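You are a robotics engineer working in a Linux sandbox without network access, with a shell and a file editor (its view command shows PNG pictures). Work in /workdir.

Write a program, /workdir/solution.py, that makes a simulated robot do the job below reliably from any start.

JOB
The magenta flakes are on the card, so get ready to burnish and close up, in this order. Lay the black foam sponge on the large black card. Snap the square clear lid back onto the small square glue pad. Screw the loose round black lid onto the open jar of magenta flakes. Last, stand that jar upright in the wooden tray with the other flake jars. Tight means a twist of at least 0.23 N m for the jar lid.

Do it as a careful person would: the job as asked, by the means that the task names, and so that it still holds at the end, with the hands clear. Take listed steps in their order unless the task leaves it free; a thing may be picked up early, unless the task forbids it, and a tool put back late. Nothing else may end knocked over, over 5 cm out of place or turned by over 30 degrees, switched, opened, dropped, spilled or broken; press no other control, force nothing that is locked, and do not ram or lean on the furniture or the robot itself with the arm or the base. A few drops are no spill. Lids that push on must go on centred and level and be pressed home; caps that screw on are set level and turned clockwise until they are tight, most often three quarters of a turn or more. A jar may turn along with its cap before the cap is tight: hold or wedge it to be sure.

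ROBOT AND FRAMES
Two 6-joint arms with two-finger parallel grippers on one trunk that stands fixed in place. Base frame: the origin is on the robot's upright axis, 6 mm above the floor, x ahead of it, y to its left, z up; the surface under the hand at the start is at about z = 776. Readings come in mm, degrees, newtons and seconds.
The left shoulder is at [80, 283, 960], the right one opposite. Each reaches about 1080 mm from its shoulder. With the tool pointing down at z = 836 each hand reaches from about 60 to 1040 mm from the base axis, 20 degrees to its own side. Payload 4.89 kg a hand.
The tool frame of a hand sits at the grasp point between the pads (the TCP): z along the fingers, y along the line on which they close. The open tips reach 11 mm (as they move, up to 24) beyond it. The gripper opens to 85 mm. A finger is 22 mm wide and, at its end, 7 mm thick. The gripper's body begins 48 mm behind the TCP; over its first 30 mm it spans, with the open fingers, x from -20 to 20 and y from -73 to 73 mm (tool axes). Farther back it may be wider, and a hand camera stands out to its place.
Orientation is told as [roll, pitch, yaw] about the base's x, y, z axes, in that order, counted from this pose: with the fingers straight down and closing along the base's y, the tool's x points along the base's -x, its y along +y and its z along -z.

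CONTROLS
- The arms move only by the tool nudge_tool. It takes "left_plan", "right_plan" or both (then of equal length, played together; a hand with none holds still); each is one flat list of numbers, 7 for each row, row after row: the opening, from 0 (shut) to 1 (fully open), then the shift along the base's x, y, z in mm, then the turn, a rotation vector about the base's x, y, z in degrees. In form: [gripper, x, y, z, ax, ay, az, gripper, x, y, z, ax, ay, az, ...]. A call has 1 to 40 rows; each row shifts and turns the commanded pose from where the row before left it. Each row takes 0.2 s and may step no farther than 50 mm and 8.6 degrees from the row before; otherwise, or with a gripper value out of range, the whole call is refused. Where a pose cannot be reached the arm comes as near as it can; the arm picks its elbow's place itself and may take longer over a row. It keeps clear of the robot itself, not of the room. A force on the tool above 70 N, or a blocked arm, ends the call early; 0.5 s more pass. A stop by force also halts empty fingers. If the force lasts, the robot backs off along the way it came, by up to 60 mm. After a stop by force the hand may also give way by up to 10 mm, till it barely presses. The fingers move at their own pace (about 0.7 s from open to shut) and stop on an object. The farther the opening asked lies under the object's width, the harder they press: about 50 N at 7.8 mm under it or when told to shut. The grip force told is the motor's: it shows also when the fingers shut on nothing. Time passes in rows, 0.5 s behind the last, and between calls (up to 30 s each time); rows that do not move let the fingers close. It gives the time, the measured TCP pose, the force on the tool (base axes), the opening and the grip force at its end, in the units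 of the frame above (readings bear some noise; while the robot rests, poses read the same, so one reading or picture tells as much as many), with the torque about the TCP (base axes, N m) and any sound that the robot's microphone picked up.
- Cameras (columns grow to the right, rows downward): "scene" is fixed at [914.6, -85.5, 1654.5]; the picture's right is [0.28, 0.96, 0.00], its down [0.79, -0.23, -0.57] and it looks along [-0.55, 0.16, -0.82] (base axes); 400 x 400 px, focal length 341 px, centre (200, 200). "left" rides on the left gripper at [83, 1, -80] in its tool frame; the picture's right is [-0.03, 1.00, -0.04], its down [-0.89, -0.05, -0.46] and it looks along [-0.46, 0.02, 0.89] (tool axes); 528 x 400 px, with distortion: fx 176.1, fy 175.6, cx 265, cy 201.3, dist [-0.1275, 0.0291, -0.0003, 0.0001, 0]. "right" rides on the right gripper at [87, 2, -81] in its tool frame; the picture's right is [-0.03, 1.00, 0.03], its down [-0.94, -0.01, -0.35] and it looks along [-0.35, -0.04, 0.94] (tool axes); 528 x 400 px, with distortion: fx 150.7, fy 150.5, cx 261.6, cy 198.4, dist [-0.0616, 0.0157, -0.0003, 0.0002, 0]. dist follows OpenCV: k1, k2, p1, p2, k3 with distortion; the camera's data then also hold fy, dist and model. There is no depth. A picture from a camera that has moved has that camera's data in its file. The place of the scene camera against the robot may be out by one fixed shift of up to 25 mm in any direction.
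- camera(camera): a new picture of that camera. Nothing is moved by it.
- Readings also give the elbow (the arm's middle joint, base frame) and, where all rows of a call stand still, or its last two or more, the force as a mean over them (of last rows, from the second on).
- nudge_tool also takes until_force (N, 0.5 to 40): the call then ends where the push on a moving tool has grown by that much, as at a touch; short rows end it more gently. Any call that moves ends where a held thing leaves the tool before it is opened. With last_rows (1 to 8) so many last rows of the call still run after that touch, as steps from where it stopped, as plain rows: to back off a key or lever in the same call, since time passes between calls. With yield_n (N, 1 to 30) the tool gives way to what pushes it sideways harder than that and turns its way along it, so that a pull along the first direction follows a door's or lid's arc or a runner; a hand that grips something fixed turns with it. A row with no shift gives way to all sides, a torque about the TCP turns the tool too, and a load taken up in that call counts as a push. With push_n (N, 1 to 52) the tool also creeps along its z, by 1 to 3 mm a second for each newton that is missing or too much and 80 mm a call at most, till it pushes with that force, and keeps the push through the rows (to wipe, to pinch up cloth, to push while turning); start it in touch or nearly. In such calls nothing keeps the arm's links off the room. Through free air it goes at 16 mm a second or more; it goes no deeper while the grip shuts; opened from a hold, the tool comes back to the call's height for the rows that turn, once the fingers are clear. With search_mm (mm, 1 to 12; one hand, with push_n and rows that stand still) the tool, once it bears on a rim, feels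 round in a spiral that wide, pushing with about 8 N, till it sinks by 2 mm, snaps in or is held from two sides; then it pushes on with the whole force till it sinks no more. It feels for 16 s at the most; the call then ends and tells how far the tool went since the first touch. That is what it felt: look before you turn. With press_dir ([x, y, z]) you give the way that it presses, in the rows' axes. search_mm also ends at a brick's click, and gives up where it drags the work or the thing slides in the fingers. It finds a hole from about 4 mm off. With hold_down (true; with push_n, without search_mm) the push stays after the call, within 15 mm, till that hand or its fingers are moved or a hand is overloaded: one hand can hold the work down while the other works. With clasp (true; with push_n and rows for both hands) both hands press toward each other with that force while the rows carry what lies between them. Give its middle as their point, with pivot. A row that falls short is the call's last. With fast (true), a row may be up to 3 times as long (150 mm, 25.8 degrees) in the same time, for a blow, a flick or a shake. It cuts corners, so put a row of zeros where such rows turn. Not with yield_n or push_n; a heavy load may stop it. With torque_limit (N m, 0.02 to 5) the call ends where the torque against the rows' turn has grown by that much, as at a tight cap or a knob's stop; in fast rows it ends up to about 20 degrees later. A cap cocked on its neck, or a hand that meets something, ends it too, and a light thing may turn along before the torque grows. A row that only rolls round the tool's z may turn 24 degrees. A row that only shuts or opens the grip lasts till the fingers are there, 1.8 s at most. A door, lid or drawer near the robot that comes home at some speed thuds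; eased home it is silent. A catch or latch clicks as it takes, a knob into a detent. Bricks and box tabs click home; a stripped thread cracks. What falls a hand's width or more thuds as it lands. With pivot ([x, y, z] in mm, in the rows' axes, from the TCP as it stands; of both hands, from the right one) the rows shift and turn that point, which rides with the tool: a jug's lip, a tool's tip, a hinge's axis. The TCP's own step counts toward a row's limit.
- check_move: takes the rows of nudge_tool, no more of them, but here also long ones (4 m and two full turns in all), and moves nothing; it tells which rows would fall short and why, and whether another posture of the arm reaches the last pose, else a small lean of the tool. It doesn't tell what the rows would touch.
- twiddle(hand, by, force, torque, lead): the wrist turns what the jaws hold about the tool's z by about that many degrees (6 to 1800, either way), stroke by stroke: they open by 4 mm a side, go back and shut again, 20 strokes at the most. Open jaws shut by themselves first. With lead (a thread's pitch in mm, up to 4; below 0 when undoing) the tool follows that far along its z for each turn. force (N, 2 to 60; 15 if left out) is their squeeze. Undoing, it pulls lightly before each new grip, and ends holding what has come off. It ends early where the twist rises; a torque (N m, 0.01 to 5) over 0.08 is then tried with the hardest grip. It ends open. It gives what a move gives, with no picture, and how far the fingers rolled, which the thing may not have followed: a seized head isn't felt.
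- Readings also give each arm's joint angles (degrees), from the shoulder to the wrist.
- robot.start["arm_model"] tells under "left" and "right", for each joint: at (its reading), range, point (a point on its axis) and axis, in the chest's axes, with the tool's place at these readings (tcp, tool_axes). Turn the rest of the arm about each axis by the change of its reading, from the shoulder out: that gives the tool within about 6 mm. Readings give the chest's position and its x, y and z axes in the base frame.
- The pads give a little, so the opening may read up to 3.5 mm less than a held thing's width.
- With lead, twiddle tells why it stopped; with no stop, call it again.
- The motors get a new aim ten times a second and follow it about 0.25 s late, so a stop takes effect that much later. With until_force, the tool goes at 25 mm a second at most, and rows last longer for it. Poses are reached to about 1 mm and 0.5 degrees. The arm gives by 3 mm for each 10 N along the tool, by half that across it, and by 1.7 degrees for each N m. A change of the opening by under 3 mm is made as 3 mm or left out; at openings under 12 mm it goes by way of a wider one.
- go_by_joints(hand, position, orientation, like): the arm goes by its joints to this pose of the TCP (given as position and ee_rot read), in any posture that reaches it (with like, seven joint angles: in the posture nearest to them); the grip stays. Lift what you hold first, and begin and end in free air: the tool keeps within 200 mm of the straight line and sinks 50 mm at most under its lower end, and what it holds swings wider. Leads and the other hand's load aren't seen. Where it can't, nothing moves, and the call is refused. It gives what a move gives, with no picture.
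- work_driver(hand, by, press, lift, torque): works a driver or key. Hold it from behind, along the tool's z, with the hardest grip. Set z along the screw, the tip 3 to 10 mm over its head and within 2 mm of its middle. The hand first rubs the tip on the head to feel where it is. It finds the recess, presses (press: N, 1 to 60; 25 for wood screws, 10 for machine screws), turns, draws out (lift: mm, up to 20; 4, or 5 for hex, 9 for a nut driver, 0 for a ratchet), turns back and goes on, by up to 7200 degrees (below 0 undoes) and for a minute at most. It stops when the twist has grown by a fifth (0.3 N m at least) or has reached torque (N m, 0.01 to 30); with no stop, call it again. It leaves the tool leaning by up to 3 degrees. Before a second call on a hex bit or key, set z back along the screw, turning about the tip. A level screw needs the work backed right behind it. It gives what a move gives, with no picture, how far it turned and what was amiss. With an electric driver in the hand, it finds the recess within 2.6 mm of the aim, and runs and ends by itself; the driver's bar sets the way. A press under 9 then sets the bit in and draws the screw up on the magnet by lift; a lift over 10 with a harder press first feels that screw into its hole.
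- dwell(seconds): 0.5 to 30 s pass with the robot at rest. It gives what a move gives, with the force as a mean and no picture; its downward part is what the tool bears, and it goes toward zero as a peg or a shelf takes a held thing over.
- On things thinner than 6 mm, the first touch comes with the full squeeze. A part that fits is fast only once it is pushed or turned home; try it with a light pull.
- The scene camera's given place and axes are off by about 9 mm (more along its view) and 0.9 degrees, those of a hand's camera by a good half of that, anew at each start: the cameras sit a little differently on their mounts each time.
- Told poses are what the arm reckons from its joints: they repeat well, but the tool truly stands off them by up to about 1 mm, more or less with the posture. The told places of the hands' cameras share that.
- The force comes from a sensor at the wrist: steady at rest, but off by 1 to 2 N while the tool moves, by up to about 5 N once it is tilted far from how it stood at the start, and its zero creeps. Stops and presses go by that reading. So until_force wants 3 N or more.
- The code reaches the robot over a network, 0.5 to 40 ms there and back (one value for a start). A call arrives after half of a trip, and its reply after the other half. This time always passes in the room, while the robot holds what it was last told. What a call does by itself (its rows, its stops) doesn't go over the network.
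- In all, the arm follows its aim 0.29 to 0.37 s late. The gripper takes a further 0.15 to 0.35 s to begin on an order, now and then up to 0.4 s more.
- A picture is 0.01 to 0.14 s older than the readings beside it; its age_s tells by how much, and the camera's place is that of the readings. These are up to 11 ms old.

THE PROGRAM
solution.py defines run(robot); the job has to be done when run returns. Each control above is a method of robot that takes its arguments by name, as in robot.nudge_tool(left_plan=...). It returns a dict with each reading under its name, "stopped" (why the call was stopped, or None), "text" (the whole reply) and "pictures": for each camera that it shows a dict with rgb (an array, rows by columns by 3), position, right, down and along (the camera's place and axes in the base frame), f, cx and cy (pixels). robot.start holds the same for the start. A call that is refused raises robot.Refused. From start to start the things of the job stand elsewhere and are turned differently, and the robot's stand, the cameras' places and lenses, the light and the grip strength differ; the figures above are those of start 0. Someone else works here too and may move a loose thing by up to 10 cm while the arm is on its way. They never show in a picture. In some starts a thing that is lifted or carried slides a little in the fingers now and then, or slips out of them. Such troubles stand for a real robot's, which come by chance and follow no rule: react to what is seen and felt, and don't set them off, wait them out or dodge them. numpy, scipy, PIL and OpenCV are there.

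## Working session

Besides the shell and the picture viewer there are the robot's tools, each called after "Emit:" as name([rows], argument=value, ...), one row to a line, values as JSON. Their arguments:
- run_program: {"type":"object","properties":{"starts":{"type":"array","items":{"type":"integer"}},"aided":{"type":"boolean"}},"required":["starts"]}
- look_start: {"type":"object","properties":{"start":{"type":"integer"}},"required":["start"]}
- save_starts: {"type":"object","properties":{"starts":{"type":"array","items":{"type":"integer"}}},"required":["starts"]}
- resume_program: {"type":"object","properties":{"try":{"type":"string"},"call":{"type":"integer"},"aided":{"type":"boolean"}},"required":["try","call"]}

Start 0 reads:
time: 0.0
left_position: [579.8, 359.7, 989.9]
left_ee_rot: [0.0, -0.1, 0.1]
left_contact_force: [0.0, 0.0, 0.0]
left_torque: [0.0, 0.0, 0.0]
left_width: 85.1
left_grasp_force: 0.1
left_joint angles: [-8.2, 5.9, 0.0, 106.7, 112.7, 90.0, -8.1]
left_elbow: [104.1, 418.9, 1383.0]
right_position: [678.4, -239.6, 977.2]
right_ee_rot: [0.0, 0.0, 0.0]
right_contact_force: [0.0, 0.0, 0.0]
right_torque: [0.0, 0.0, 0.0]
right_width: 85.1
right_grasp_force: 0.1
right_joint angles: [4.2, 22.4, 0.0, 87.6, 110.0, 90.0, 4.3]
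right_elbow: [221.0, -401.1, 1353.1]
chest position: [-0.0, -0.2, 960.2]
chest axes: [[1.0, 0.0, 0.0], [0.0, 1.0, 0.0], [0.0, 0.0, 1.0]]
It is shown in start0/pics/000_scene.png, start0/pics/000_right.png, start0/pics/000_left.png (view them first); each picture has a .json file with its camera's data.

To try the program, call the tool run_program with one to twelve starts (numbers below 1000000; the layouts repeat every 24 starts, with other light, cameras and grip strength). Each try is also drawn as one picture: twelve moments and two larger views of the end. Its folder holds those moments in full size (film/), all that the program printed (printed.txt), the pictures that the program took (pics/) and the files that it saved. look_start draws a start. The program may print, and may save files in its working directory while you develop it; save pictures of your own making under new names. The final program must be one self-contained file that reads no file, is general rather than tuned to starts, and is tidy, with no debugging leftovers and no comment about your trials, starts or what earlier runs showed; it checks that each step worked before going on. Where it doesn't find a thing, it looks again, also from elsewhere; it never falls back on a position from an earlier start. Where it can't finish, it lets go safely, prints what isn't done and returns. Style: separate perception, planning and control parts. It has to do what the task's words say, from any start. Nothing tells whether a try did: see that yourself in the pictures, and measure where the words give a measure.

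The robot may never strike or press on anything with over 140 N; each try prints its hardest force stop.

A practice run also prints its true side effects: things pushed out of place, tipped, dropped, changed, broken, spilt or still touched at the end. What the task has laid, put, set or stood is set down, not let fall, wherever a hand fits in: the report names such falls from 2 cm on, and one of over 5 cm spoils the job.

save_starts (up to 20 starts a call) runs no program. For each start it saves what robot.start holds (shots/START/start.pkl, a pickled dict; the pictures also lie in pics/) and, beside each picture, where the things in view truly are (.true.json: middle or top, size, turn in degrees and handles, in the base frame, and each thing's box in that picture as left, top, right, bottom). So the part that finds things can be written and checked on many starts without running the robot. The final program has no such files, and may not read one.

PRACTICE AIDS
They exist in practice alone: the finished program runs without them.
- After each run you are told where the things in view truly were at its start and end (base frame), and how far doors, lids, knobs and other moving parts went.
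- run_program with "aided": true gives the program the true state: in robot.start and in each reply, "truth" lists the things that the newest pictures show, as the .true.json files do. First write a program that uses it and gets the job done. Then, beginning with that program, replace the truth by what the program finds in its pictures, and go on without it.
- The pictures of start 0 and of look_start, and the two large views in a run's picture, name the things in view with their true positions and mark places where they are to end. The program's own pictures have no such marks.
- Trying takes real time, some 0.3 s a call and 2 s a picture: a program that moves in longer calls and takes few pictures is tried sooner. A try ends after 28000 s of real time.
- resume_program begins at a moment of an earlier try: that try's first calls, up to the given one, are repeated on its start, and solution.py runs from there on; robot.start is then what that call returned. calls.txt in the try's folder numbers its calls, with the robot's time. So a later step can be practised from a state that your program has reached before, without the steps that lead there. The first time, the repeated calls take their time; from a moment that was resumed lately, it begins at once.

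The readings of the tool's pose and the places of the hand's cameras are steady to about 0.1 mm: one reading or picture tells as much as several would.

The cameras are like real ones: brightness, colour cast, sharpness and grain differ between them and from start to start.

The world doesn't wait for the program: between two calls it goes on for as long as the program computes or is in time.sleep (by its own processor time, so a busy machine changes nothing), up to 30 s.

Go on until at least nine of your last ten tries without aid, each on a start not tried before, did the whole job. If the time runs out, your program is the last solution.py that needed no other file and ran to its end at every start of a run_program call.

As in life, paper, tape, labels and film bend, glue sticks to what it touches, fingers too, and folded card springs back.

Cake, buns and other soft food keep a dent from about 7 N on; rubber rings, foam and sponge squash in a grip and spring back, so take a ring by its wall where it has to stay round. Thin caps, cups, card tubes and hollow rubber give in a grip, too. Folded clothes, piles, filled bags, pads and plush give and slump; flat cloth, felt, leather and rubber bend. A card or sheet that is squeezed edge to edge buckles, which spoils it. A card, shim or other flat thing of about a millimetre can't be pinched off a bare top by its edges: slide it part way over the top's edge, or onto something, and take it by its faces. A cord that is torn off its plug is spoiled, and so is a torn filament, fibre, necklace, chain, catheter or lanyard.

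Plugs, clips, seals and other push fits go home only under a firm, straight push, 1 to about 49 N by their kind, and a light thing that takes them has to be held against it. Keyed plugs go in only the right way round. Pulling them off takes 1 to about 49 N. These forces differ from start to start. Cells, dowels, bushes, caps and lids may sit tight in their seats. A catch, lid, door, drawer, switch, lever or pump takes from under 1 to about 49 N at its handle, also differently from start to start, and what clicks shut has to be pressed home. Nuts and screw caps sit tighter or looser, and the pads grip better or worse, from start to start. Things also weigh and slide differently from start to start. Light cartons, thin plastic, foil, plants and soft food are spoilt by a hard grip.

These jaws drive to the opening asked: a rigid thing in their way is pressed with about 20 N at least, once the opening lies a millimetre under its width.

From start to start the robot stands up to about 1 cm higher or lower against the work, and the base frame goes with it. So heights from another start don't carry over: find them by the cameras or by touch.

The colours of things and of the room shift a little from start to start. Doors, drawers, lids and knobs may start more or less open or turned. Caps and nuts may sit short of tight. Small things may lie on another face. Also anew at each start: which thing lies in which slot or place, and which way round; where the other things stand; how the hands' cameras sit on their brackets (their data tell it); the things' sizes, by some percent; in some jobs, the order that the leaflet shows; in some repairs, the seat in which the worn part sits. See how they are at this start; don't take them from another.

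```bash
cd /workdir; ls -laR . | head -50; cat start0/pics/*.json; nproc; python3 -c "import cv2, scipy, numpy; print(cv2.__version__, scipy.__version__, numpy.__version__)"; pip list 2>/dev/null
```

```text
.:
total 16
drwxr-xr-x  4 agent agent 4096 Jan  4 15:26 .
drwxr-xr-x 22 root  root  4096 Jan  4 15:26 ..
drwxr-xr-x  2 agent agent 4096 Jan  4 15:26 pics
drwxr-xr-x  3 agent agent 4096 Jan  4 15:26 start0

./pics:
total 8
drwxr-xr-x 2 agent agent 4096 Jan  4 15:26 .
drwxr-xr-x 4 agent agent 4096 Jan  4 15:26 ..

./start0:
total 12
drwxr-xr-x 3 agent agent 4096 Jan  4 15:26 .
drwxr-xr-x 4 agent agent 4096 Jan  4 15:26 ..
drwxr-xr-x 2 agent agent 4096 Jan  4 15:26 pics

./start0/pics:
total 852
drwxr-xr-x 2 agent agent   4096 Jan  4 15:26 .
drwxr-xr-x 3 agent agent   4096 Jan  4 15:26 ..
-rw-r--r-- 1 agent agent    274 Jan  1  1970 000_left.json
-rw-r--r-- 1 agent agent 284471 Jan  1  1970 000_left.png
-rw-r--r-- 1 agent agent    278 Jan  1  1970 000_right.json
-rw-r--r-- 1 agent agent 290186 Jan  1  1970 000_right.png
-rw-r--r-- 1 agent agent    194 Jan  1  1970 000_scene.json
-rw-r--r-- 1 agent agent 270787 Jan  1  1970 000_scene.png
{"position": [495.4, 360.0, 1070.2], "right": [0.0287, 0.9988, 0.039], "down": [0.8884, -0.0434, 0.4571], "along": [0.4582, 0.0215, -0.8885], "f": 176.1, "cx": 265.0, "cy": 201.3, "fy": 175.6, "dist": [-0.1275, 0.0291, -0.0003, 0.0001, 0], "model": "radial", "age_s": 0.038}{"position": [590.3, -236.7, 1058.3], "right": [0.0262, 0.9992, -0.0283], "down": [0.9354, -0.0145, 0.3533], "along": [0.3527, -0.0357, -0.9351], "f": 150.7, "cx": 261.6, "cy": 198.4, "fy": 150.5, "dist": [-0.0616, 0.0157, -0.0003, 0.0002, 0], "model": "radial", "age_s": 0.044}{"position": [914.6, -85.5, 1654.5], "right": [0.2772, 0.9608, 0.0], "down": [0.7906, -0.2281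, -0.5683], "along": [-0.546, 0.1575, -0.8228], "f": 340.9, "cx": 200.0, "cy": 200.0, "age_s": 0.093}2
4.12.0 1.16.1 2.3.5
```

View /workdir/start0/pics/000_scene.png

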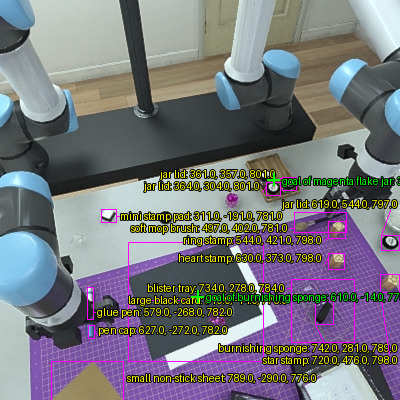

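View /workdir/start0/pics/000_right.png

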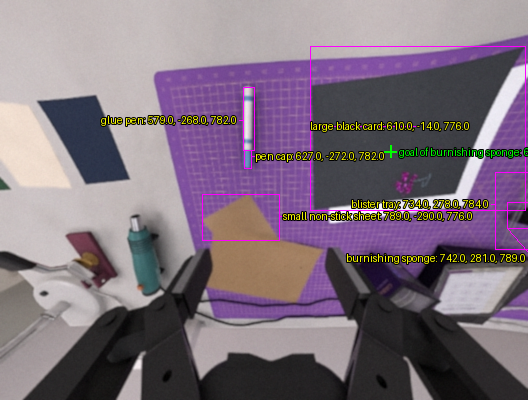

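View /workdir/start0/pics/000_left.png

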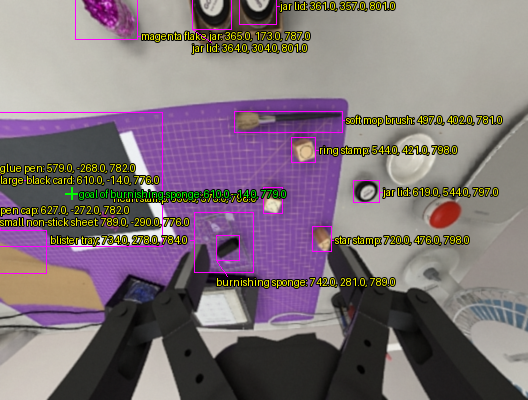

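Emit:
save_starts(starts=[0,1,2,3,4,5,6,7,8,9,10,11,12,13,14,15,16,17,18,19])

```text
shots/0: start.pkl, pics/000_scene.true.json, pics/000_right.true.json, pics/000_left.true.json
shots/1: start.pkl, pics/000_scene.true.json, pics/000_right.true.json, pics/000_left.true.json
shots/2: start.pkl, pics/000_scene.true.json, pics/000_right.true.json, pics/000_left.true.json
shots/3: start.pkl, pics/000_scene.true.json, pics/000_right.true.json, pics/000_left.true.json
shots/4: start.pkl, pics/000_scene.true.json, pics/000_right.true.json, pics/000_left.true.json
shots/5: start.pkl, pics/000_scene.true.json, pics/000_right.true.json, pics/000_left.true.json
shots/6: start.pkl, pics/000_scene.true.json, pics/000_right.true.json, pics/000_left.true.json
shots/7: start.pkl, pics/000_scene.true.json, pics/000_right.true.json, pics/000_left.true.json
shots/8: start.pkl, pics/000_scene.true.json, pics/000_right.true.json, pics/000_left.true.json
shots/9: start.pkl, pics/000_scene.true.json, pics/000_right.true.json, pics/000_left.true.json
shots/10: start.pkl, pics/000_scene.true.json, pics/000_right.true.json, pics/000_left.true.json
shots/11: start.pkl, pics/000_scene.true.json, pics/000_right.true.json, pics/000_left.true.json
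shots/12: start.pkl, pics/000_scene.true.json, pics/000_right.true.json, pics/000_left.true.json
shots/13: start.pkl, pics/000_scene.true.json, pics/000_right.true.json, pics/000_left.true.json
shots/14: start.pkl, pics/000_scene.true.json, pics/000_right.true.json, pics/000_left.true.json
shots/15: start.pkl, pics/000_scene.true.json, pics/000_right.true.json, pics/000_left.true.json
shots/16: start.pkl, pics/000_scene.true.json, pics/000_right.true.json, pics/000_left.true.json
shots/17: start.pkl, pics/000_scene.true.json, pics/000_right.true.json, pics/000_left.true.json
shots/18: start.pkl, pics/000_scene.true.json, pics/000_right.true.json, pics/000_left.true.json
shots/19: start.pkl, pics/000_scene.true.json, pics/000_right.true.json, pics/000_left.true.json
```

```bash
cd /workdir; python3 -c "
import json,glob
for s in range(20):
    print('---',s)
    seen=set()
    for c in ['scene','left','right']:
        for t in json.load(open(f'shots/{s}/pics/000_{c}.true.json'))['things']:
            key=(t['name'],tuple(t.get('centre',t.get('top',[]))))
            if key in seen: continue
            seen.add(key)
            if s<4 or any(w in t['name'] for w in ['lid','jar','pad','sponge','tray','black']):
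                print(c[0],t['name'],t.get('centre',t.get('top')),t.get('size'),t.get('yaw'),t.get('tilt'),t.get('foot_top_z',t.get('top_z')))
"; mkdir -p dbg; python3 -c "
from PIL import Image
for s in range(20):
    im=Image.open(f'/workdir/shots/{s}/pics/000_scene.png').resize((1200,1200),Image.LANCZOS); im.save(f'/workdir/dbg/scene{s}.png')
"
```

```text
--- 0
s burnishing sponge [742.0, 281.0, 789.0] None None None 801.0
s large black card [610.0, -14.0, 776.0] None None None 777.0
s mini stamp pad [311.0, -191.0, 781.0] [35.0, 35.0, 15.0] 52.0 0 [773.0, 788.0]
s magenta flake jar [365.0, 173.0, 787.0] [39.0, 39.0, 27.0] 146.0 0 [773.0, 800.0]
s wooden jar tray [311.0, 327.0, 777.0] [154.0, 104.0] -176.0 None None
s heart stamp [630.0, 373.0, 798.0] [24.0, 24.0, 45.0] -110.0 0 [775.0, 820.0]
s pen cap [627.0, -272.0, 782.0] [14.0, 14.0, 30.0] -93.0 90 [773.0, 792.0]
s ring stamp [544.0, 421.0, 798.0] [24.0, 24.0, 45.0] -71.0 0 [775.0, 820.0]
s soft mop brush [497.0, 402.0, 781.0] [15.0, 27.0, 165.0] -6.0 89 [770.0, 793.0]
s glue pen [579.0, -268.0, 782.0] [14.0, 16.0, 118.0] -93.0 90 [772.0, 791.0]
s small non-stick sheet [789.0, -290.0, 776.0] None None None 776.0
s star stamp [720.0, 476.0, 798.0] [24.0, 24.0, 45.0] -137.0 0 [775.0, 820.0]
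s jar lid [619.0, 544.0, 797.0] [42.0, 42.0, 11.0] -48.0 0 [791.0, 802.0]
s blister tray [734.0, 278.0, 784.0] [76.0, 150.0, 18.0] -77.0 0 [775.0, 793.0]
s jar lid [361.0, 357.0, 801.0] [42.0, 42.0, 11.0] -143.0 0 [795.0, 806.0]
s jar lid [364.0, 304.0, 801.0] [42.0, 42.0, 11.0] 142.0 0 [795.0, 806.0]
--- 1
s burnishing sponge [756.0, 257.0, 802.0] None None None 814.0
s large black card [611.0, -31.0, 789.0] None None None 789.0
s mini stamp pad [255.0, -130.0, 793.0] [35.0, 35.0, 15.0] 27.0 0 [786.0, 801.0]
s magenta flake jar [375.0, 69.0, 799.0] [39.0, 39.0, 27.0] -110.0 0 [786.0, 813.0]
s wooden jar tray [388.0, 374.0, 790.0] [154.0, 104.0] 177.0 None None
s glue pen [569.0, -284.0, 794.0] [14.0, 16.0, 118.0] -96.0 90 [784.0, 804.0]
s pen cap [617.0, -290.0, 794.0] [14.0, 14.0, 30.0] -96.0 90 [785.0, 804.0]
s ring stamp [603.0, 371.0, 810.0] [24.0, 24.0, 45.0] -23.0 0 [788.0, 832.0]
s blister tray [749.0, 255.0, 797.0] [76.0, 150.0, 18.0] -79.0 0 [788.0, 806.0]
s star stamp [704.0, 438.0, 810.0] [24.0, 24.0, 45.0] -56.0 0 [788.0, 832.0]
s heart stamp [587.0, 440.0, 810.0] [24.0, 24.0, 45.0] -137.0 0 [788.0, 832.0]
s small non-stick sheet [778.0, -315.0, 788.0] None None None 788.0
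s soft mop brush [520.0, 389.0, 794.0] [15.0, 28.0, 169.0] -170.0 89 [782.0, 806.0]
s pad lid [352.0, -281.0, 792.0] [35.0, 35.0, 12.0] -125.0 0 [786.0, 798.0]
s jar lid [438.0, 344.0, 813.0] [42.0, 42.0, 11.0] 135.0 0 [808.0, 819.0]
s jar lid [651.0, 520.0, 809.0] [42.0, 42.0, 11.0] -81.0 0 [804.0, 815.0]
--- 2
s burnishing sponge [901.0, 171.0, 790.0] None None None 802.0
s large black card [772.0, -125.0, 777.0] None None None 777.0
s mini stamp pad [435.0, -264.0, 782.0] [35.0, 35.0, 15.0] 168.0 0 [774.0, 789.0]
s magenta flake jar [448.0, 103.0, 788.0] [39.0, 39.0, 27.0] 122.0 0 [774.0, 801.0]
s wooden jar tray [423.0, 369.0, 778.0] [154.0, 104.0] -115.0 None None
s glue pen [744.0, -379.0, 783.0] [14.0, 16.0, 118.0] -93.0 90 [773.0, 792.0]
s pen cap [792.0, -383.0, 783.0] [14.0, 14.0, 30.0] -93.0 90 [774.0, 792.0]
s pad lid [524.0, -374.0, 780.0] [35.0, 35.0, 12.0] -30.0 0 [774.0, 787.0]
s ring stamp [724.0, 223.0, 799.0] [24.0, 24.0, 45.0] -25.0 0 [776.0, 821.0]
s soft mop brush [656.0, 290.0, 782.0] [15.0, 27.0, 167.0] -6.0 89 [771.0, 794.0]
s small non-stick sheet [954.0, -399.0, 776.0] None None None 776.0
s paper sheet [791.0, -94.0, 776.0] None None None 776.0
s jar lid [527.0, -144.0, 780.0] [42.0, 42.0, 11.0] -88.0 0 [774.0, 785.0]
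s paper sheet [800.0, -94.0, 777.0] None None None 781.0
s heart stamp [742.0, 343.0, 799.0] [24.0, 24.0, 45.0] -124.0 0 [776.0, 821.0]
s jar lid [448.0, 358.0, 802.0] [42.0, 42.0, 11.0] -132.0 0 [796.0, 807.0]
--- 3
s burnishing sponge [774.0, 223.0, 798.0] None None None 811.0
s large black card [623.0, -62.0, 785.0] None None None 786.0
s mini stamp pad [357.0, -140.0, 790.0] [35.0, 35.0, 15.0] -60.0 0 [783.0, 798.0]
s magenta flake jar [318.0, 5.0, 796.0] [39.0, 39.0, 27.0] -76.0 0 [783.0, 810.0]
s wooden jar tray [284.0, 141.0, 787.0] [154.0, 104.0] 176.0 None None
s pen cap [623.0, -321.0, 791.0] [14.0, 14.0, 30.0] -97.0 90 [782.0, 801.0]
s glue pen [575.0, -314.0, 791.0] [14.0, 16.0, 118.0] -97.0 90 [781.0, 800.0]
s small non-stick sheet [783.0, -350.0, 785.0] None None None 785.0
s pad lid [377.0, -311.0, 789.0] [35.0, 35.0, 12.0] -47.0 0 [783.0, 795.0]
s card blank [567.0, -617.0, 783.0] None None None 783.0
s jar lid [338.0, 164.0, 810.0] [42.0, 42.0, 11.0] -151.0 0 [804.0, 815.0]
s soft mop brush [540.0, 360.0, 791.0] [16.0, 29.0, 176.0] -171.0 89 [779.0, 803.0]
s jar lid [334.0, 110.0, 810.0] [42.0, 42.0, 11.0] 134.0 0 [804.0, 815.0]
s ring stamp [605.0, 365.0, 807.0] [24.0, 24.0, 45.0] -86.0 0 [785.0, 829.0]
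s non-stick sheet [889.0, -325.0, 785.0] None None None 792.0
s embossing heat tool [810.0, -578.0, 810.0] [209.0, 47.0, 54.0] 167.0 0 [783.0, 837.0]
--- 4
s burnishing sponge [759.0, 296.0, 805.0] None None None 817.0
s large black card [628.0, 0.0, 792.0] None None None 792.0
s mini stamp pad [360.0, 34.0, 796.0] [35.0, 35.0, 15.0] 179.0 0 [789.0, 804.0]
s magenta flake jar [455.0, -24.0, 802.0] [39.0, 39.0, 27.0] 101.0 0 [789.0, 816.0]
s wooden jar tray [337.0, 225.0, 793.0] [154.0, 104.0] -110.0 None None
s jar lid [381.0, 264.0, 816.0] [42.0, 42.0, 11.0] -152.0 0 [811.0, 822.0]
s gold flake jar [381.0, 264.0, 806.0] [39.0, 39.0, 27.0] -152.0 0 [793.0, 820.0]
s jar lid [363.0, 215.0, 816.0] [42.0, 42.0, 11.0] -127.0 0 [811.0, 822.0]
s silver flake jar [363.0, 215.0, 806.0] [39.0, 39.0, 27.0] -127.0 0 [793.0, 820.0]
s jar lid [330.0, 283.0, 816.0] [42.0, 42.0, 11.0] -77.0 0 [811.0, 822.0]
s green flake jar [330.0, 283.0, 806.0] [39.0, 39.0, 27.0] -77.0 0 [793.0, 820.0]
--- 5
s burnishing sponge [853.0, 232.0, 800.0] None None None 812.0
s large black card [685.0, -44.0, 787.0] None None None 787.0
s mini stamp pad [297.0, -154.0, 791.0] [35.0, 35.0, 15.0] -82.0 0 [784.0, 799.0]
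s magenta flake jar [528.0, 39.0, 797.0] [39.0, 39.0, 27.0] 37.0 0 [784.0, 811.0]
s wooden jar tray [474.0, 254.0, 788.0] [154.0, 104.0] -168.0 None None
s jar lid [519.0, 291.0, 811.0] [42.0, 42.0, 11.0] -135.0 0 [806.0, 817.0]
s jar lid [530.0, 239.0, 811.0] [42.0, 42.0, 11.0] 150.0 0 [806.0, 817.0]
s jar lid [480.0, 227.0, 811.0] [42.0, 42.0, 11.0] 175.0 0 [806.0, 817.0]
s wooden jar tray [474.0, 254.0, 793.0] [165.0, 115.0, 18.0] -168.0 0 [784.0, 802.0]
s pad lid [423.0, -280.0, 790.0] [35.0, 35.0, 12.0] -94.0 0 [784.0, 796.0]
--- 6
s burnishing sponge [768.0, 227.0, 805.0] None None None 818.0
s large black card [612.0, -56.0, 793.0] None None None 793.0
s mini stamp pad [311.0, -44.0, 797.0] [35.0, 35.0, 15.0] 86.0 0 [790.0, 805.0]
s magenta flake jar [454.0, 18.0, 803.0] [39.0, 39.0, 27.0] 43.0 0 [790.0, 817.0]
s wooden jar tray [308.0, 397.0, 794.0] [154.0, 104.0] -142.0 None None
s window box lid [912.0, -40.0, 880.0] None None None None
s large jar lid [910.0, -37.0, 858.0] [80.0, 80.0, 13.0] -94.0 0 [851.0, 864.0]
--- 7
s burnishing sponge [755.0, 283.0, 799.0] None None None 812.0
s large black card [633.0, -16.0, 786.0] None None None 787.0
s mini stamp pad [461.0, -354.0, 791.0] [35.0, 35.0, 15.0] -133.0 0 [784.0, 799.0]
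s magenta flake jar [262.0, 113.0, 797.0] [39.0, 39.0, 27.0] 67.0 0 [784.0, 811.0]
s wooden jar tray [335.0, 224.0, 788.0] [154.0, 104.0] 158.0 None None
s jar lid [394.0, 230.0, 811.0] [42.0, 42.0, 11.0] -169.0 0 [805.0, 816.0]
s jar lid [374.0, 180.0, 811.0] [42.0, 42.0, 11.0] 116.0 0 [805.0, 816.0]
s gold flake jar [374.0, 180.0, 801.0] [39.0, 39.0, 27.0] 116.0 0 [788.0, 815.0]
s blister tray [748.0, 280.0, 795.0] [76.0, 150.0, 18.0] -75.0 0 [786.0, 804.0]
--- 8
s burnishing sponge [969.0, 105.0, 795.0] None None None 807.0
s large black card [807.0, -175.0, 782.0] None None None 782.0
s mini stamp pad [501.0, -287.0, 786.0] [35.0, 35.0, 15.0] -86.0 0 [779.0, 794.0]
s magenta flake jar [590.0, 202.0, 792.0] [39.0, 39.0, 27.0] -156.0 0 [779.0, 806.0]
s wooden jar tray [593.0, 364.0, 783.0] [154.0, 104.0] -27.0 None None
s pad lid [531.0, -410.0, 785.0] [35.0, 35.0, 12.0] -55.0 0 [779.0, 791.0]
s jar lid [562.0, -166.0, 784.0] [42.0, 42.0, 11.0] -95.0 0 [779.0, 790.0]
s jar lid [535.0, 363.0, 806.0] [42.0, 42.0, 11.0] 6.0 0 [801.0, 812.0]
s jar lid [605.0, 388.0, 806.0] [42.0, 42.0, 11.0] -44.0 0 [801.0, 812.0]
s wooden jar tray [593.0, 364.0, 788.0] [165.0, 115.0, 18.0] -27.0 0 [779.0, 797.0]
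s jar lid [559.0, 411.0, 806.0] [42.0, 42.0, 11.0] -69.0 0 [801.0, 812.0]
--- 9
s burnishing sponge [733.0, 256.0, 797.0] None None None 809.0
s large black card [591.0, -34.0, 784.0] None None None 785.0
s mini stamp pad [434.0, -92.0, 789.0] [35.0, 35.0, 15.0] 32.0 0 [781.0, 796.0]
s magenta flake jar [263.0, -8.0, 795.0] [39.0, 39.0, 27.0] -142.0 0 [781.0, 808.0]
s wooden jar tray [281.0, 134.0, 785.0] [154.0, 104.0] 11.0 None None
s pad lid [336.0, -294.0, 788.0] [35.0, 35.0, 12.0] -31.0 0 [781.0, 794.0]
s blister tray [726.0, 253.0, 792.0] [76.0, 150.0, 18.0] -79.0 0 [783.0, 801.0]
s jar lid [276.0, 160.0, 809.0] [42.0, 42.0, 11.0] -6.0 0 [803.0, 814.0]
--- 10
s burnishing sponge [789.0, 223.0, 791.0] None None None 804.0
s large black card [644.0, -66.0, 779.0] None None None 779.0
s mini stamp pad [401.0, -366.0, 783.0] [35.0, 35.0, 15.0] 54.0 0 [776.0, 791.0]
s magenta flake jar [481.0, -122.0, 789.0] [39.0, 39.0, 27.0] 103.0 0 [776.0, 803.0]
s wooden jar tray [436.0, 270.0, 780.0] [154.0, 104.0] 68.0 None None
s jar lid [442.0, 211.0, 803.0] [42.0, 42.0, 11.0] 101.0 0 [797.0, 808.0]
s pad lid [400.0, -306.0, 782.0] [35.0, 35.0, 12.0] -118.0 0 [776.0, 788.0]
s jar lid [411.0, 280.0, 803.0] [42.0, 42.0, 11.0] 51.0 0 [797.0, 808.0]
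s jar lid [392.0, 231.0, 803.0] [42.0, 42.0, 11.0] 26.0 0 [797.0, 808.0]
s wooden jar tray [436.0, 270.0, 785.0] [165.0, 115.0, 18.0] 68.0 0 [776.0, 794.0]
s gold flake jar [392.0, 231.0, 793.0] [39.0, 39.0, 27.0] 26.0 0 [780.0, 807.0]
s jar lid [398.0, -72.0, 781.0] [42.0, 42.0, 11.0] -91.0 0 [776.0, 787.0]
--- 11
s burnishing sponge [815.0, 260.0, 791.0] None None None 803.0
s large black card [658.0, -22.0, 778.0] None None None 778.0
s mini stamp pad [323.0, -222.0, 782.0] [35.0, 35.0, 15.0] 6.0 0 [775.0, 790.0]
s magenta flake jar [478.0, 273.0, 788.0] [39.0, 39.0, 27.0] 30.0 0 [775.0, 802.0]
s wooden jar tray [334.0, 126.0, 779.0] [154.0, 104.0] -96.0 None None
s jar lid [697.0, 528.0, 798.0] [42.0, 42.0, 11.0] -120.0 0 [793.0, 804.0]
s blister tray [808.0, 257.0, 786.0] [76.0, 150.0, 18.0] -82.0 0 [777.0, 795.0]
--- 12
s burnishing sponge [817.0, 241.0, 789.0] None None None 801.0
s large black card [648.0, -34.0, 776.0] None None None 776.0
s mini stamp pad [339.0, 58.0, 781.0] [35.0, 35.0, 15.0] 62.0 0 [773.0, 788.0]
s magenta flake jar [374.0, -83.0, 787.0] [39.0, 39.0, 27.0] -39.0 0 [773.0, 800.0]
s wooden jar tray [434.0, 344.0, 777.0] [154.0, 104.0] -172.0 None None
s jar lid [482.0, 378.0, 800.0] [42.0, 42.0, 11.0] -139.0 0 [795.0, 806.0]
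s jar lid [490.0, 325.0, 800.0] [42.0, 42.0, 11.0] 146.0 0 [795.0, 806.0]
s gold flake jar [490.0, 325.0, 791.0] [39.0, 39.0, 27.0] 146.0 0 [777.0, 804.0]
s jar lid [403.0, -19.0, 779.0] [42.0, 42.0, 11.0] -96.0 0 [773.0, 784.0]
--- 13
s burnishing sponge [880.0, 251.0, 806.0] None None None 818.0
s large black card [755.0, -47.0, 793.0] None None None 793.0
s mini stamp pad [393.0, -131.0, 797.0] [35.0, 35.0, 15.0] -17.0 0 [790.0, 805.0]
s magenta flake jar [572.0, -86.0, 803.0] [39.0, 39.0, 27.0] 16.0 0 [790.0, 817.0]
s wooden jar tray [476.0, 310.0, 794.0] [154.0, 104.0] -12.0 None None
s jar lid [481.0, 336.0, 817.0] [42.0, 42.0, 11.0] -29.0 0 [812.0, 823.0]
s pad lid [514.0, -301.0, 796.0] [35.0, 35.0, 12.0] -113.0 0 [790.0, 802.0]
s jar lid [420.0, 294.0, 817.0] [42.0, 42.0, 11.0] 21.0 0 [812.0, 823.0]
s wooden jar tray [476.0, 310.0, 799.0] [165.0, 115.0, 18.0] -12.0 0 [790.0, 808.0]
s jar lid [511.0, -70.0, 795.0] [42.0, 42.0, 11.0] -87.0 0 [790.0, 801.0]
s jar lid [430.0, 346.0, 817.0] [42.0, 42.0, 11.0] -54.0 0 [812.0, 823.0]
--- 14
s burnishing sponge [802.0, 286.0, 793.0] None None None 805.0
s large black card [673.0, -10.0, 780.0] None None None 781.0
s mini stamp pad [336.0, -330.0, 785.0] [35.0, 35.0, 15.0] -130.0 0 [777.0, 792.0]
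s magenta flake jar [461.0, 225.0, 791.0] [39.0, 39.0, 27.0] 98.0 0 [777.0, 804.0]
s wooden jar tray [423.0, 447.0, 781.0] [154.0, 104.0] -1.0 None None
s blister tray [795.0, 283.0, 788.0] [76.0, 150.0, 18.0] -76.0 0 [779.0, 797.0]
s jar lid [668.0, 530.0, 801.0] [42.0, 42.0, 11.0] -38.0 0 [795.0, 806.0]
s pad lid [440.0, -265.0, 784.0] [35.0, 35.0, 12.0] -104.0 0 [777.0, 790.0]
s empty jar [668.0, 530.0, 791.0] [39.0, 39.0, 27.0] -38.0 0 [777.0, 804.0]
s jar lid [423.0, 474.0, 805.0] [42.0, 42.0, 11.0] -18.0 0 [799.0, 810.0]
s wooden jar tray [423.0, 447.0, 786.0] [165.0, 115.0, 18.0] -1.0 0 [777.0, 795.0]
--- 15
s burnishing sponge [762.0, 290.0, 796.0] None None None 808.0
s large black card [610.0, 5.0, 783.0] None None None 783.0
s mini stamp pad [371.0, -298.0, 787.0] [35.0, 35.0, 15.0] -67.0 0 [780.0, 795.0]
s magenta flake jar [244.0, 213.0, 793.0] [39.0, 39.0, 27.0] 140.0 0 [780.0, 807.0]
s wooden jar tray [338.0, 361.0, 784.0] [154.0, 104.0] 164.0 None None
s jar lid [395.0, 373.0, 807.0] [42.0, 42.0, 11.0] -163.0 0 [802.0, 813.0]
s jar lid [381.0, 321.0, 807.0] [42.0, 42.0, 11.0] 122.0 0 [802.0, 813.0]
s jar lid [652.0, 542.0, 803.0] [42.0, 42.0, 11.0] -131.0 0 [798.0, 809.0]
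--- 16
s burnishing sponge [751.0, 314.0, 796.0] None None None 808.0
s large black card [613.0, 22.0, 783.0] None None None 783.0
s mini stamp pad [271.0, -169.0, 788.0] [35.0, 35.0, 15.0] -154.0 0 [780.0, 795.0]
s magenta flake jar [451.0, 4.0, 794.0] [39.0, 39.0, 27.0] -122.0 0 [780.0, 807.0]
s wooden jar tray [303.0, 224.0, 784.0] [154.0, 104.0] -94.0 None None
s blister tray [744.0, 311.0, 791.0] [76.0, 150.0, 18.0] -78.0 0 [782.0, 800.0]
s jar lid [619.0, 569.0, 804.0] [42.0, 42.0, 11.0] -103.0 0 [798.0, 809.0]
s pad lid [355.0, -225.0, 786.0] [35.0, 35.0, 12.0] -73.0 0 [780.0, 793.0]
s jar lid [333.0, 274.0, 808.0] [42.0, 42.0, 11.0] -136.0 0 [802.0, 813.0]
s gold flake jar [333.0, 274.0, 798.0] [39.0, 39.0, 27.0] -136.0 0 [784.0, 811.0]
--- 17
s burnishing sponge [825.0, 190.0, 789.0] None None None 801.0
s large black card [658.0, -86.0, 776.0] None None None 776.0
s mini stamp pad [318.0, -196.0, 780.0] [35.0, 35.0, 15.0] -173.0 0 [773.0, 788.0]
s magenta flake jar [359.0, 171.0, 786.0] [39.0, 39.0, 27.0] -60.0 0 [773.0, 800.0]
s wooden jar tray [473.0, 371.0, 777.0] [154.0, 104.0] 36.0 None None
s jar lid [447.0, 319.0, 800.0] [42.0, 42.0, 11.0] 69.0 0 [795.0, 806.0]
s green flake jar [447.0, 319.0, 790.0] [39.0, 39.0, 27.0] 69.0 0 [777.0, 804.0]
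s jar lid [457.0, 393.0, 800.0] [42.0, 42.0, 11.0] 19.0 0 [795.0, 806.0]
s wooden jar tray [473.0, 371.0, 782.0] [165.0, 115.0, 18.0] 36.0 0 [773.0, 791.0]
s jar lid [415.0, 363.0, 800.0] [42.0, 42.0, 11.0] -6.0 0 [795.0, 806.0]
s jar lid [744.0, 462.0, 796.0] [42.0, 42.0, 11.0] -67.0 0 [791.0, 802.0]
--- 18
s burnishing sponge [772.0, 398.0, 791.0] None None None 803.0
s large black card [665.0, 93.0, 778.0] None None None 778.0
s mini stamp pad [358.0, -213.0, 783.0] [35.0, 35.0, 15.0] 129.0 0 [775.0, 790.0]
s magenta flake jar [439.0, 154.0, 789.0] [39.0, 39.0, 27.0] -144.0 0 [775.0, 802.0]
s wooden jar tray [387.0, 379.0, 779.0] [154.0, 104.0] 162.0 None None
s blister tray [765.0, 395.0, 786.0] [76.0, 150.0, 18.0] -72.0 0 [777.0, 795.0]
s pad lid [449.0, -175.0, 781.0] [35.0, 35.0, 12.0] -118.0 0 [775.0, 787.0]
s jar lid [422.0, 56.0, 781.0] [42.0, 42.0, 11.0] -84.0 0 [775.0, 786.0]
s jar lid [445.0, 388.0, 802.0] [42.0, 42.0, 11.0] -165.0 0 [797.0, 808.0]
--- 19
s burnishing sponge [841.0, 282.0, 805.0] None None None 817.0
s large black card [731.0, -22.0, 792.0] None None None 793.0
s mini stamp pad [416.0, -181.0, 797.0] [35.0, 35.0, 15.0] 129.0 0 [789.0, 804.0]
s magenta flake jar [450.0, 50.0, 803.0] [39.0, 39.0, 27.0] -107.0 0 [789.0, 816.0]
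s wooden jar tray [493.0, 224.0, 793.0] [154.0, 104.0] -66.0 None None
s jar lid [517.0, 235.0, 817.0] [42.0, 42.0, 11.0] -83.0 0 [811.0, 822.0]
s pad lid [506.0, -283.0, 796.0] [35.0, 35.0, 12.0] -131.0 0 [789.0, 802.0]
s jar lid [496.0, 283.0, 817.0] [42.0, 42.0, 11.0] -108.0 0 [811.0, 822.0]
s silver flake jar [517.0, 235.0, 807.0] [39.0, 39.0, 27.0] -83.0 0 [793.0, 820.0]
s wooden jar tray [493.0, 224.0, 798.0] [165.0, 115.0, 18.0] -66.0 0 [789.0, 807.0]
s jar lid [447.0, 261.0, 817.0] [42.0, 42.0, 11.0] -33.0 0 [811.0, 822.0]
s jar lid [488.0, -58.0, 795.0] [42.0, 42.0, 11.0] -84.0 0 [789.0, 800.0]
```

View /workdir/dbg/scene0.png

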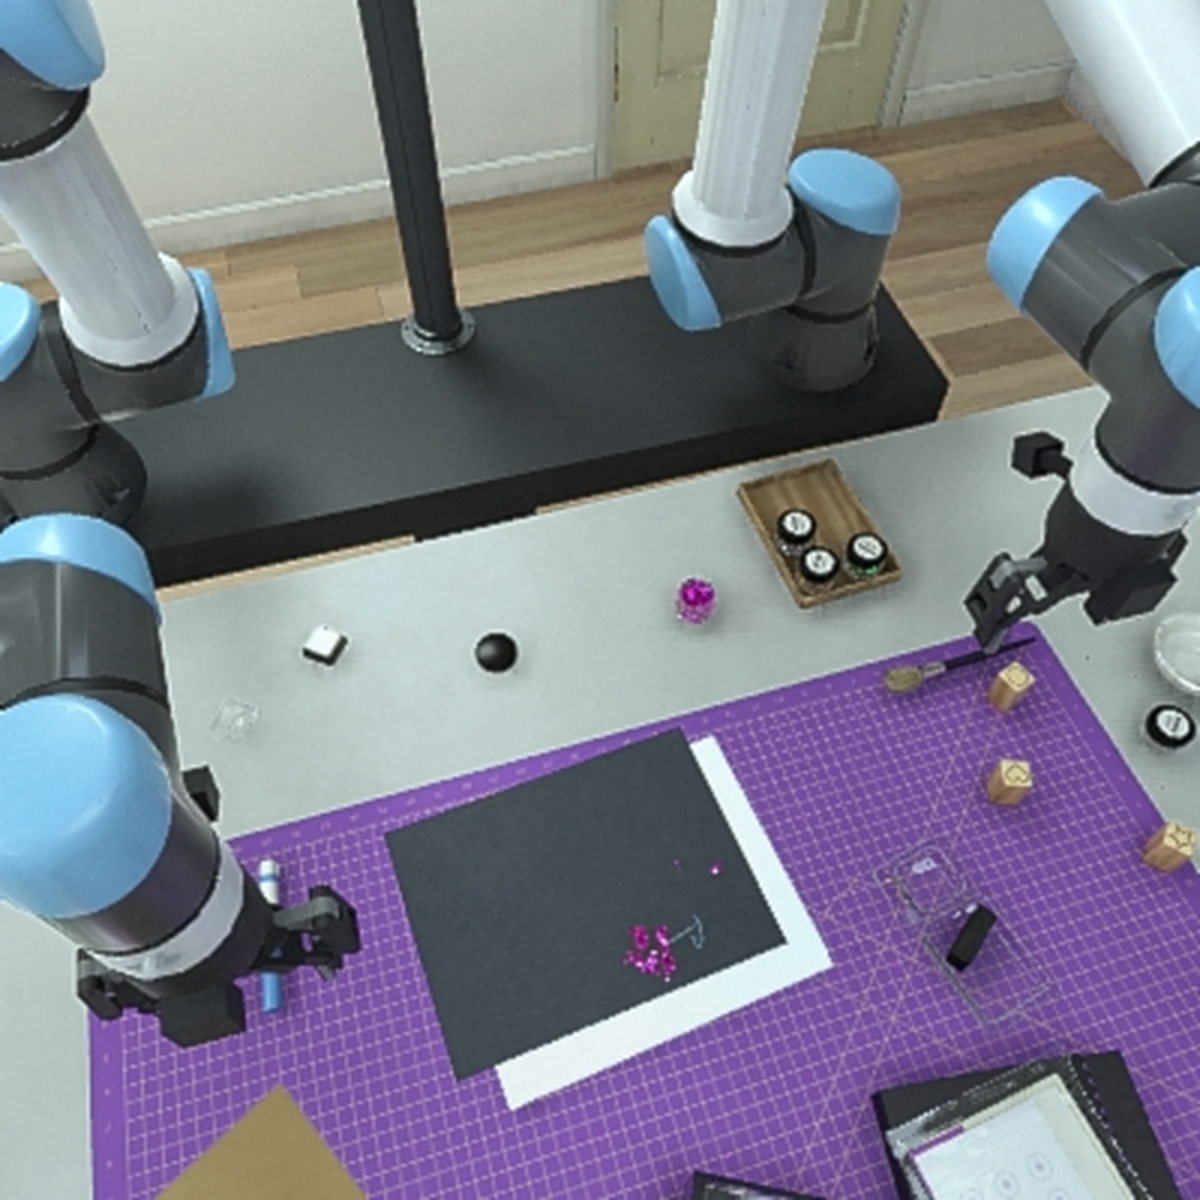

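```bash
cd /workdir; python3 -c "
from PIL import Image
for k,rng in enumerate([range(1,10),range(10,19)]):
    M=Image.new('RGB',(1800,1800))
    for i,s in enumerate(rng):
        M.paste(Image.open(f'/workdir/shots/{s}/pics/000_scene.png').resize((600,600),Image.LANCZOS),(i%3*600,i//3*600))
    M.save(f'dbg/m{k}.jpg',quality=92)
"
```

```text
(no output)
```

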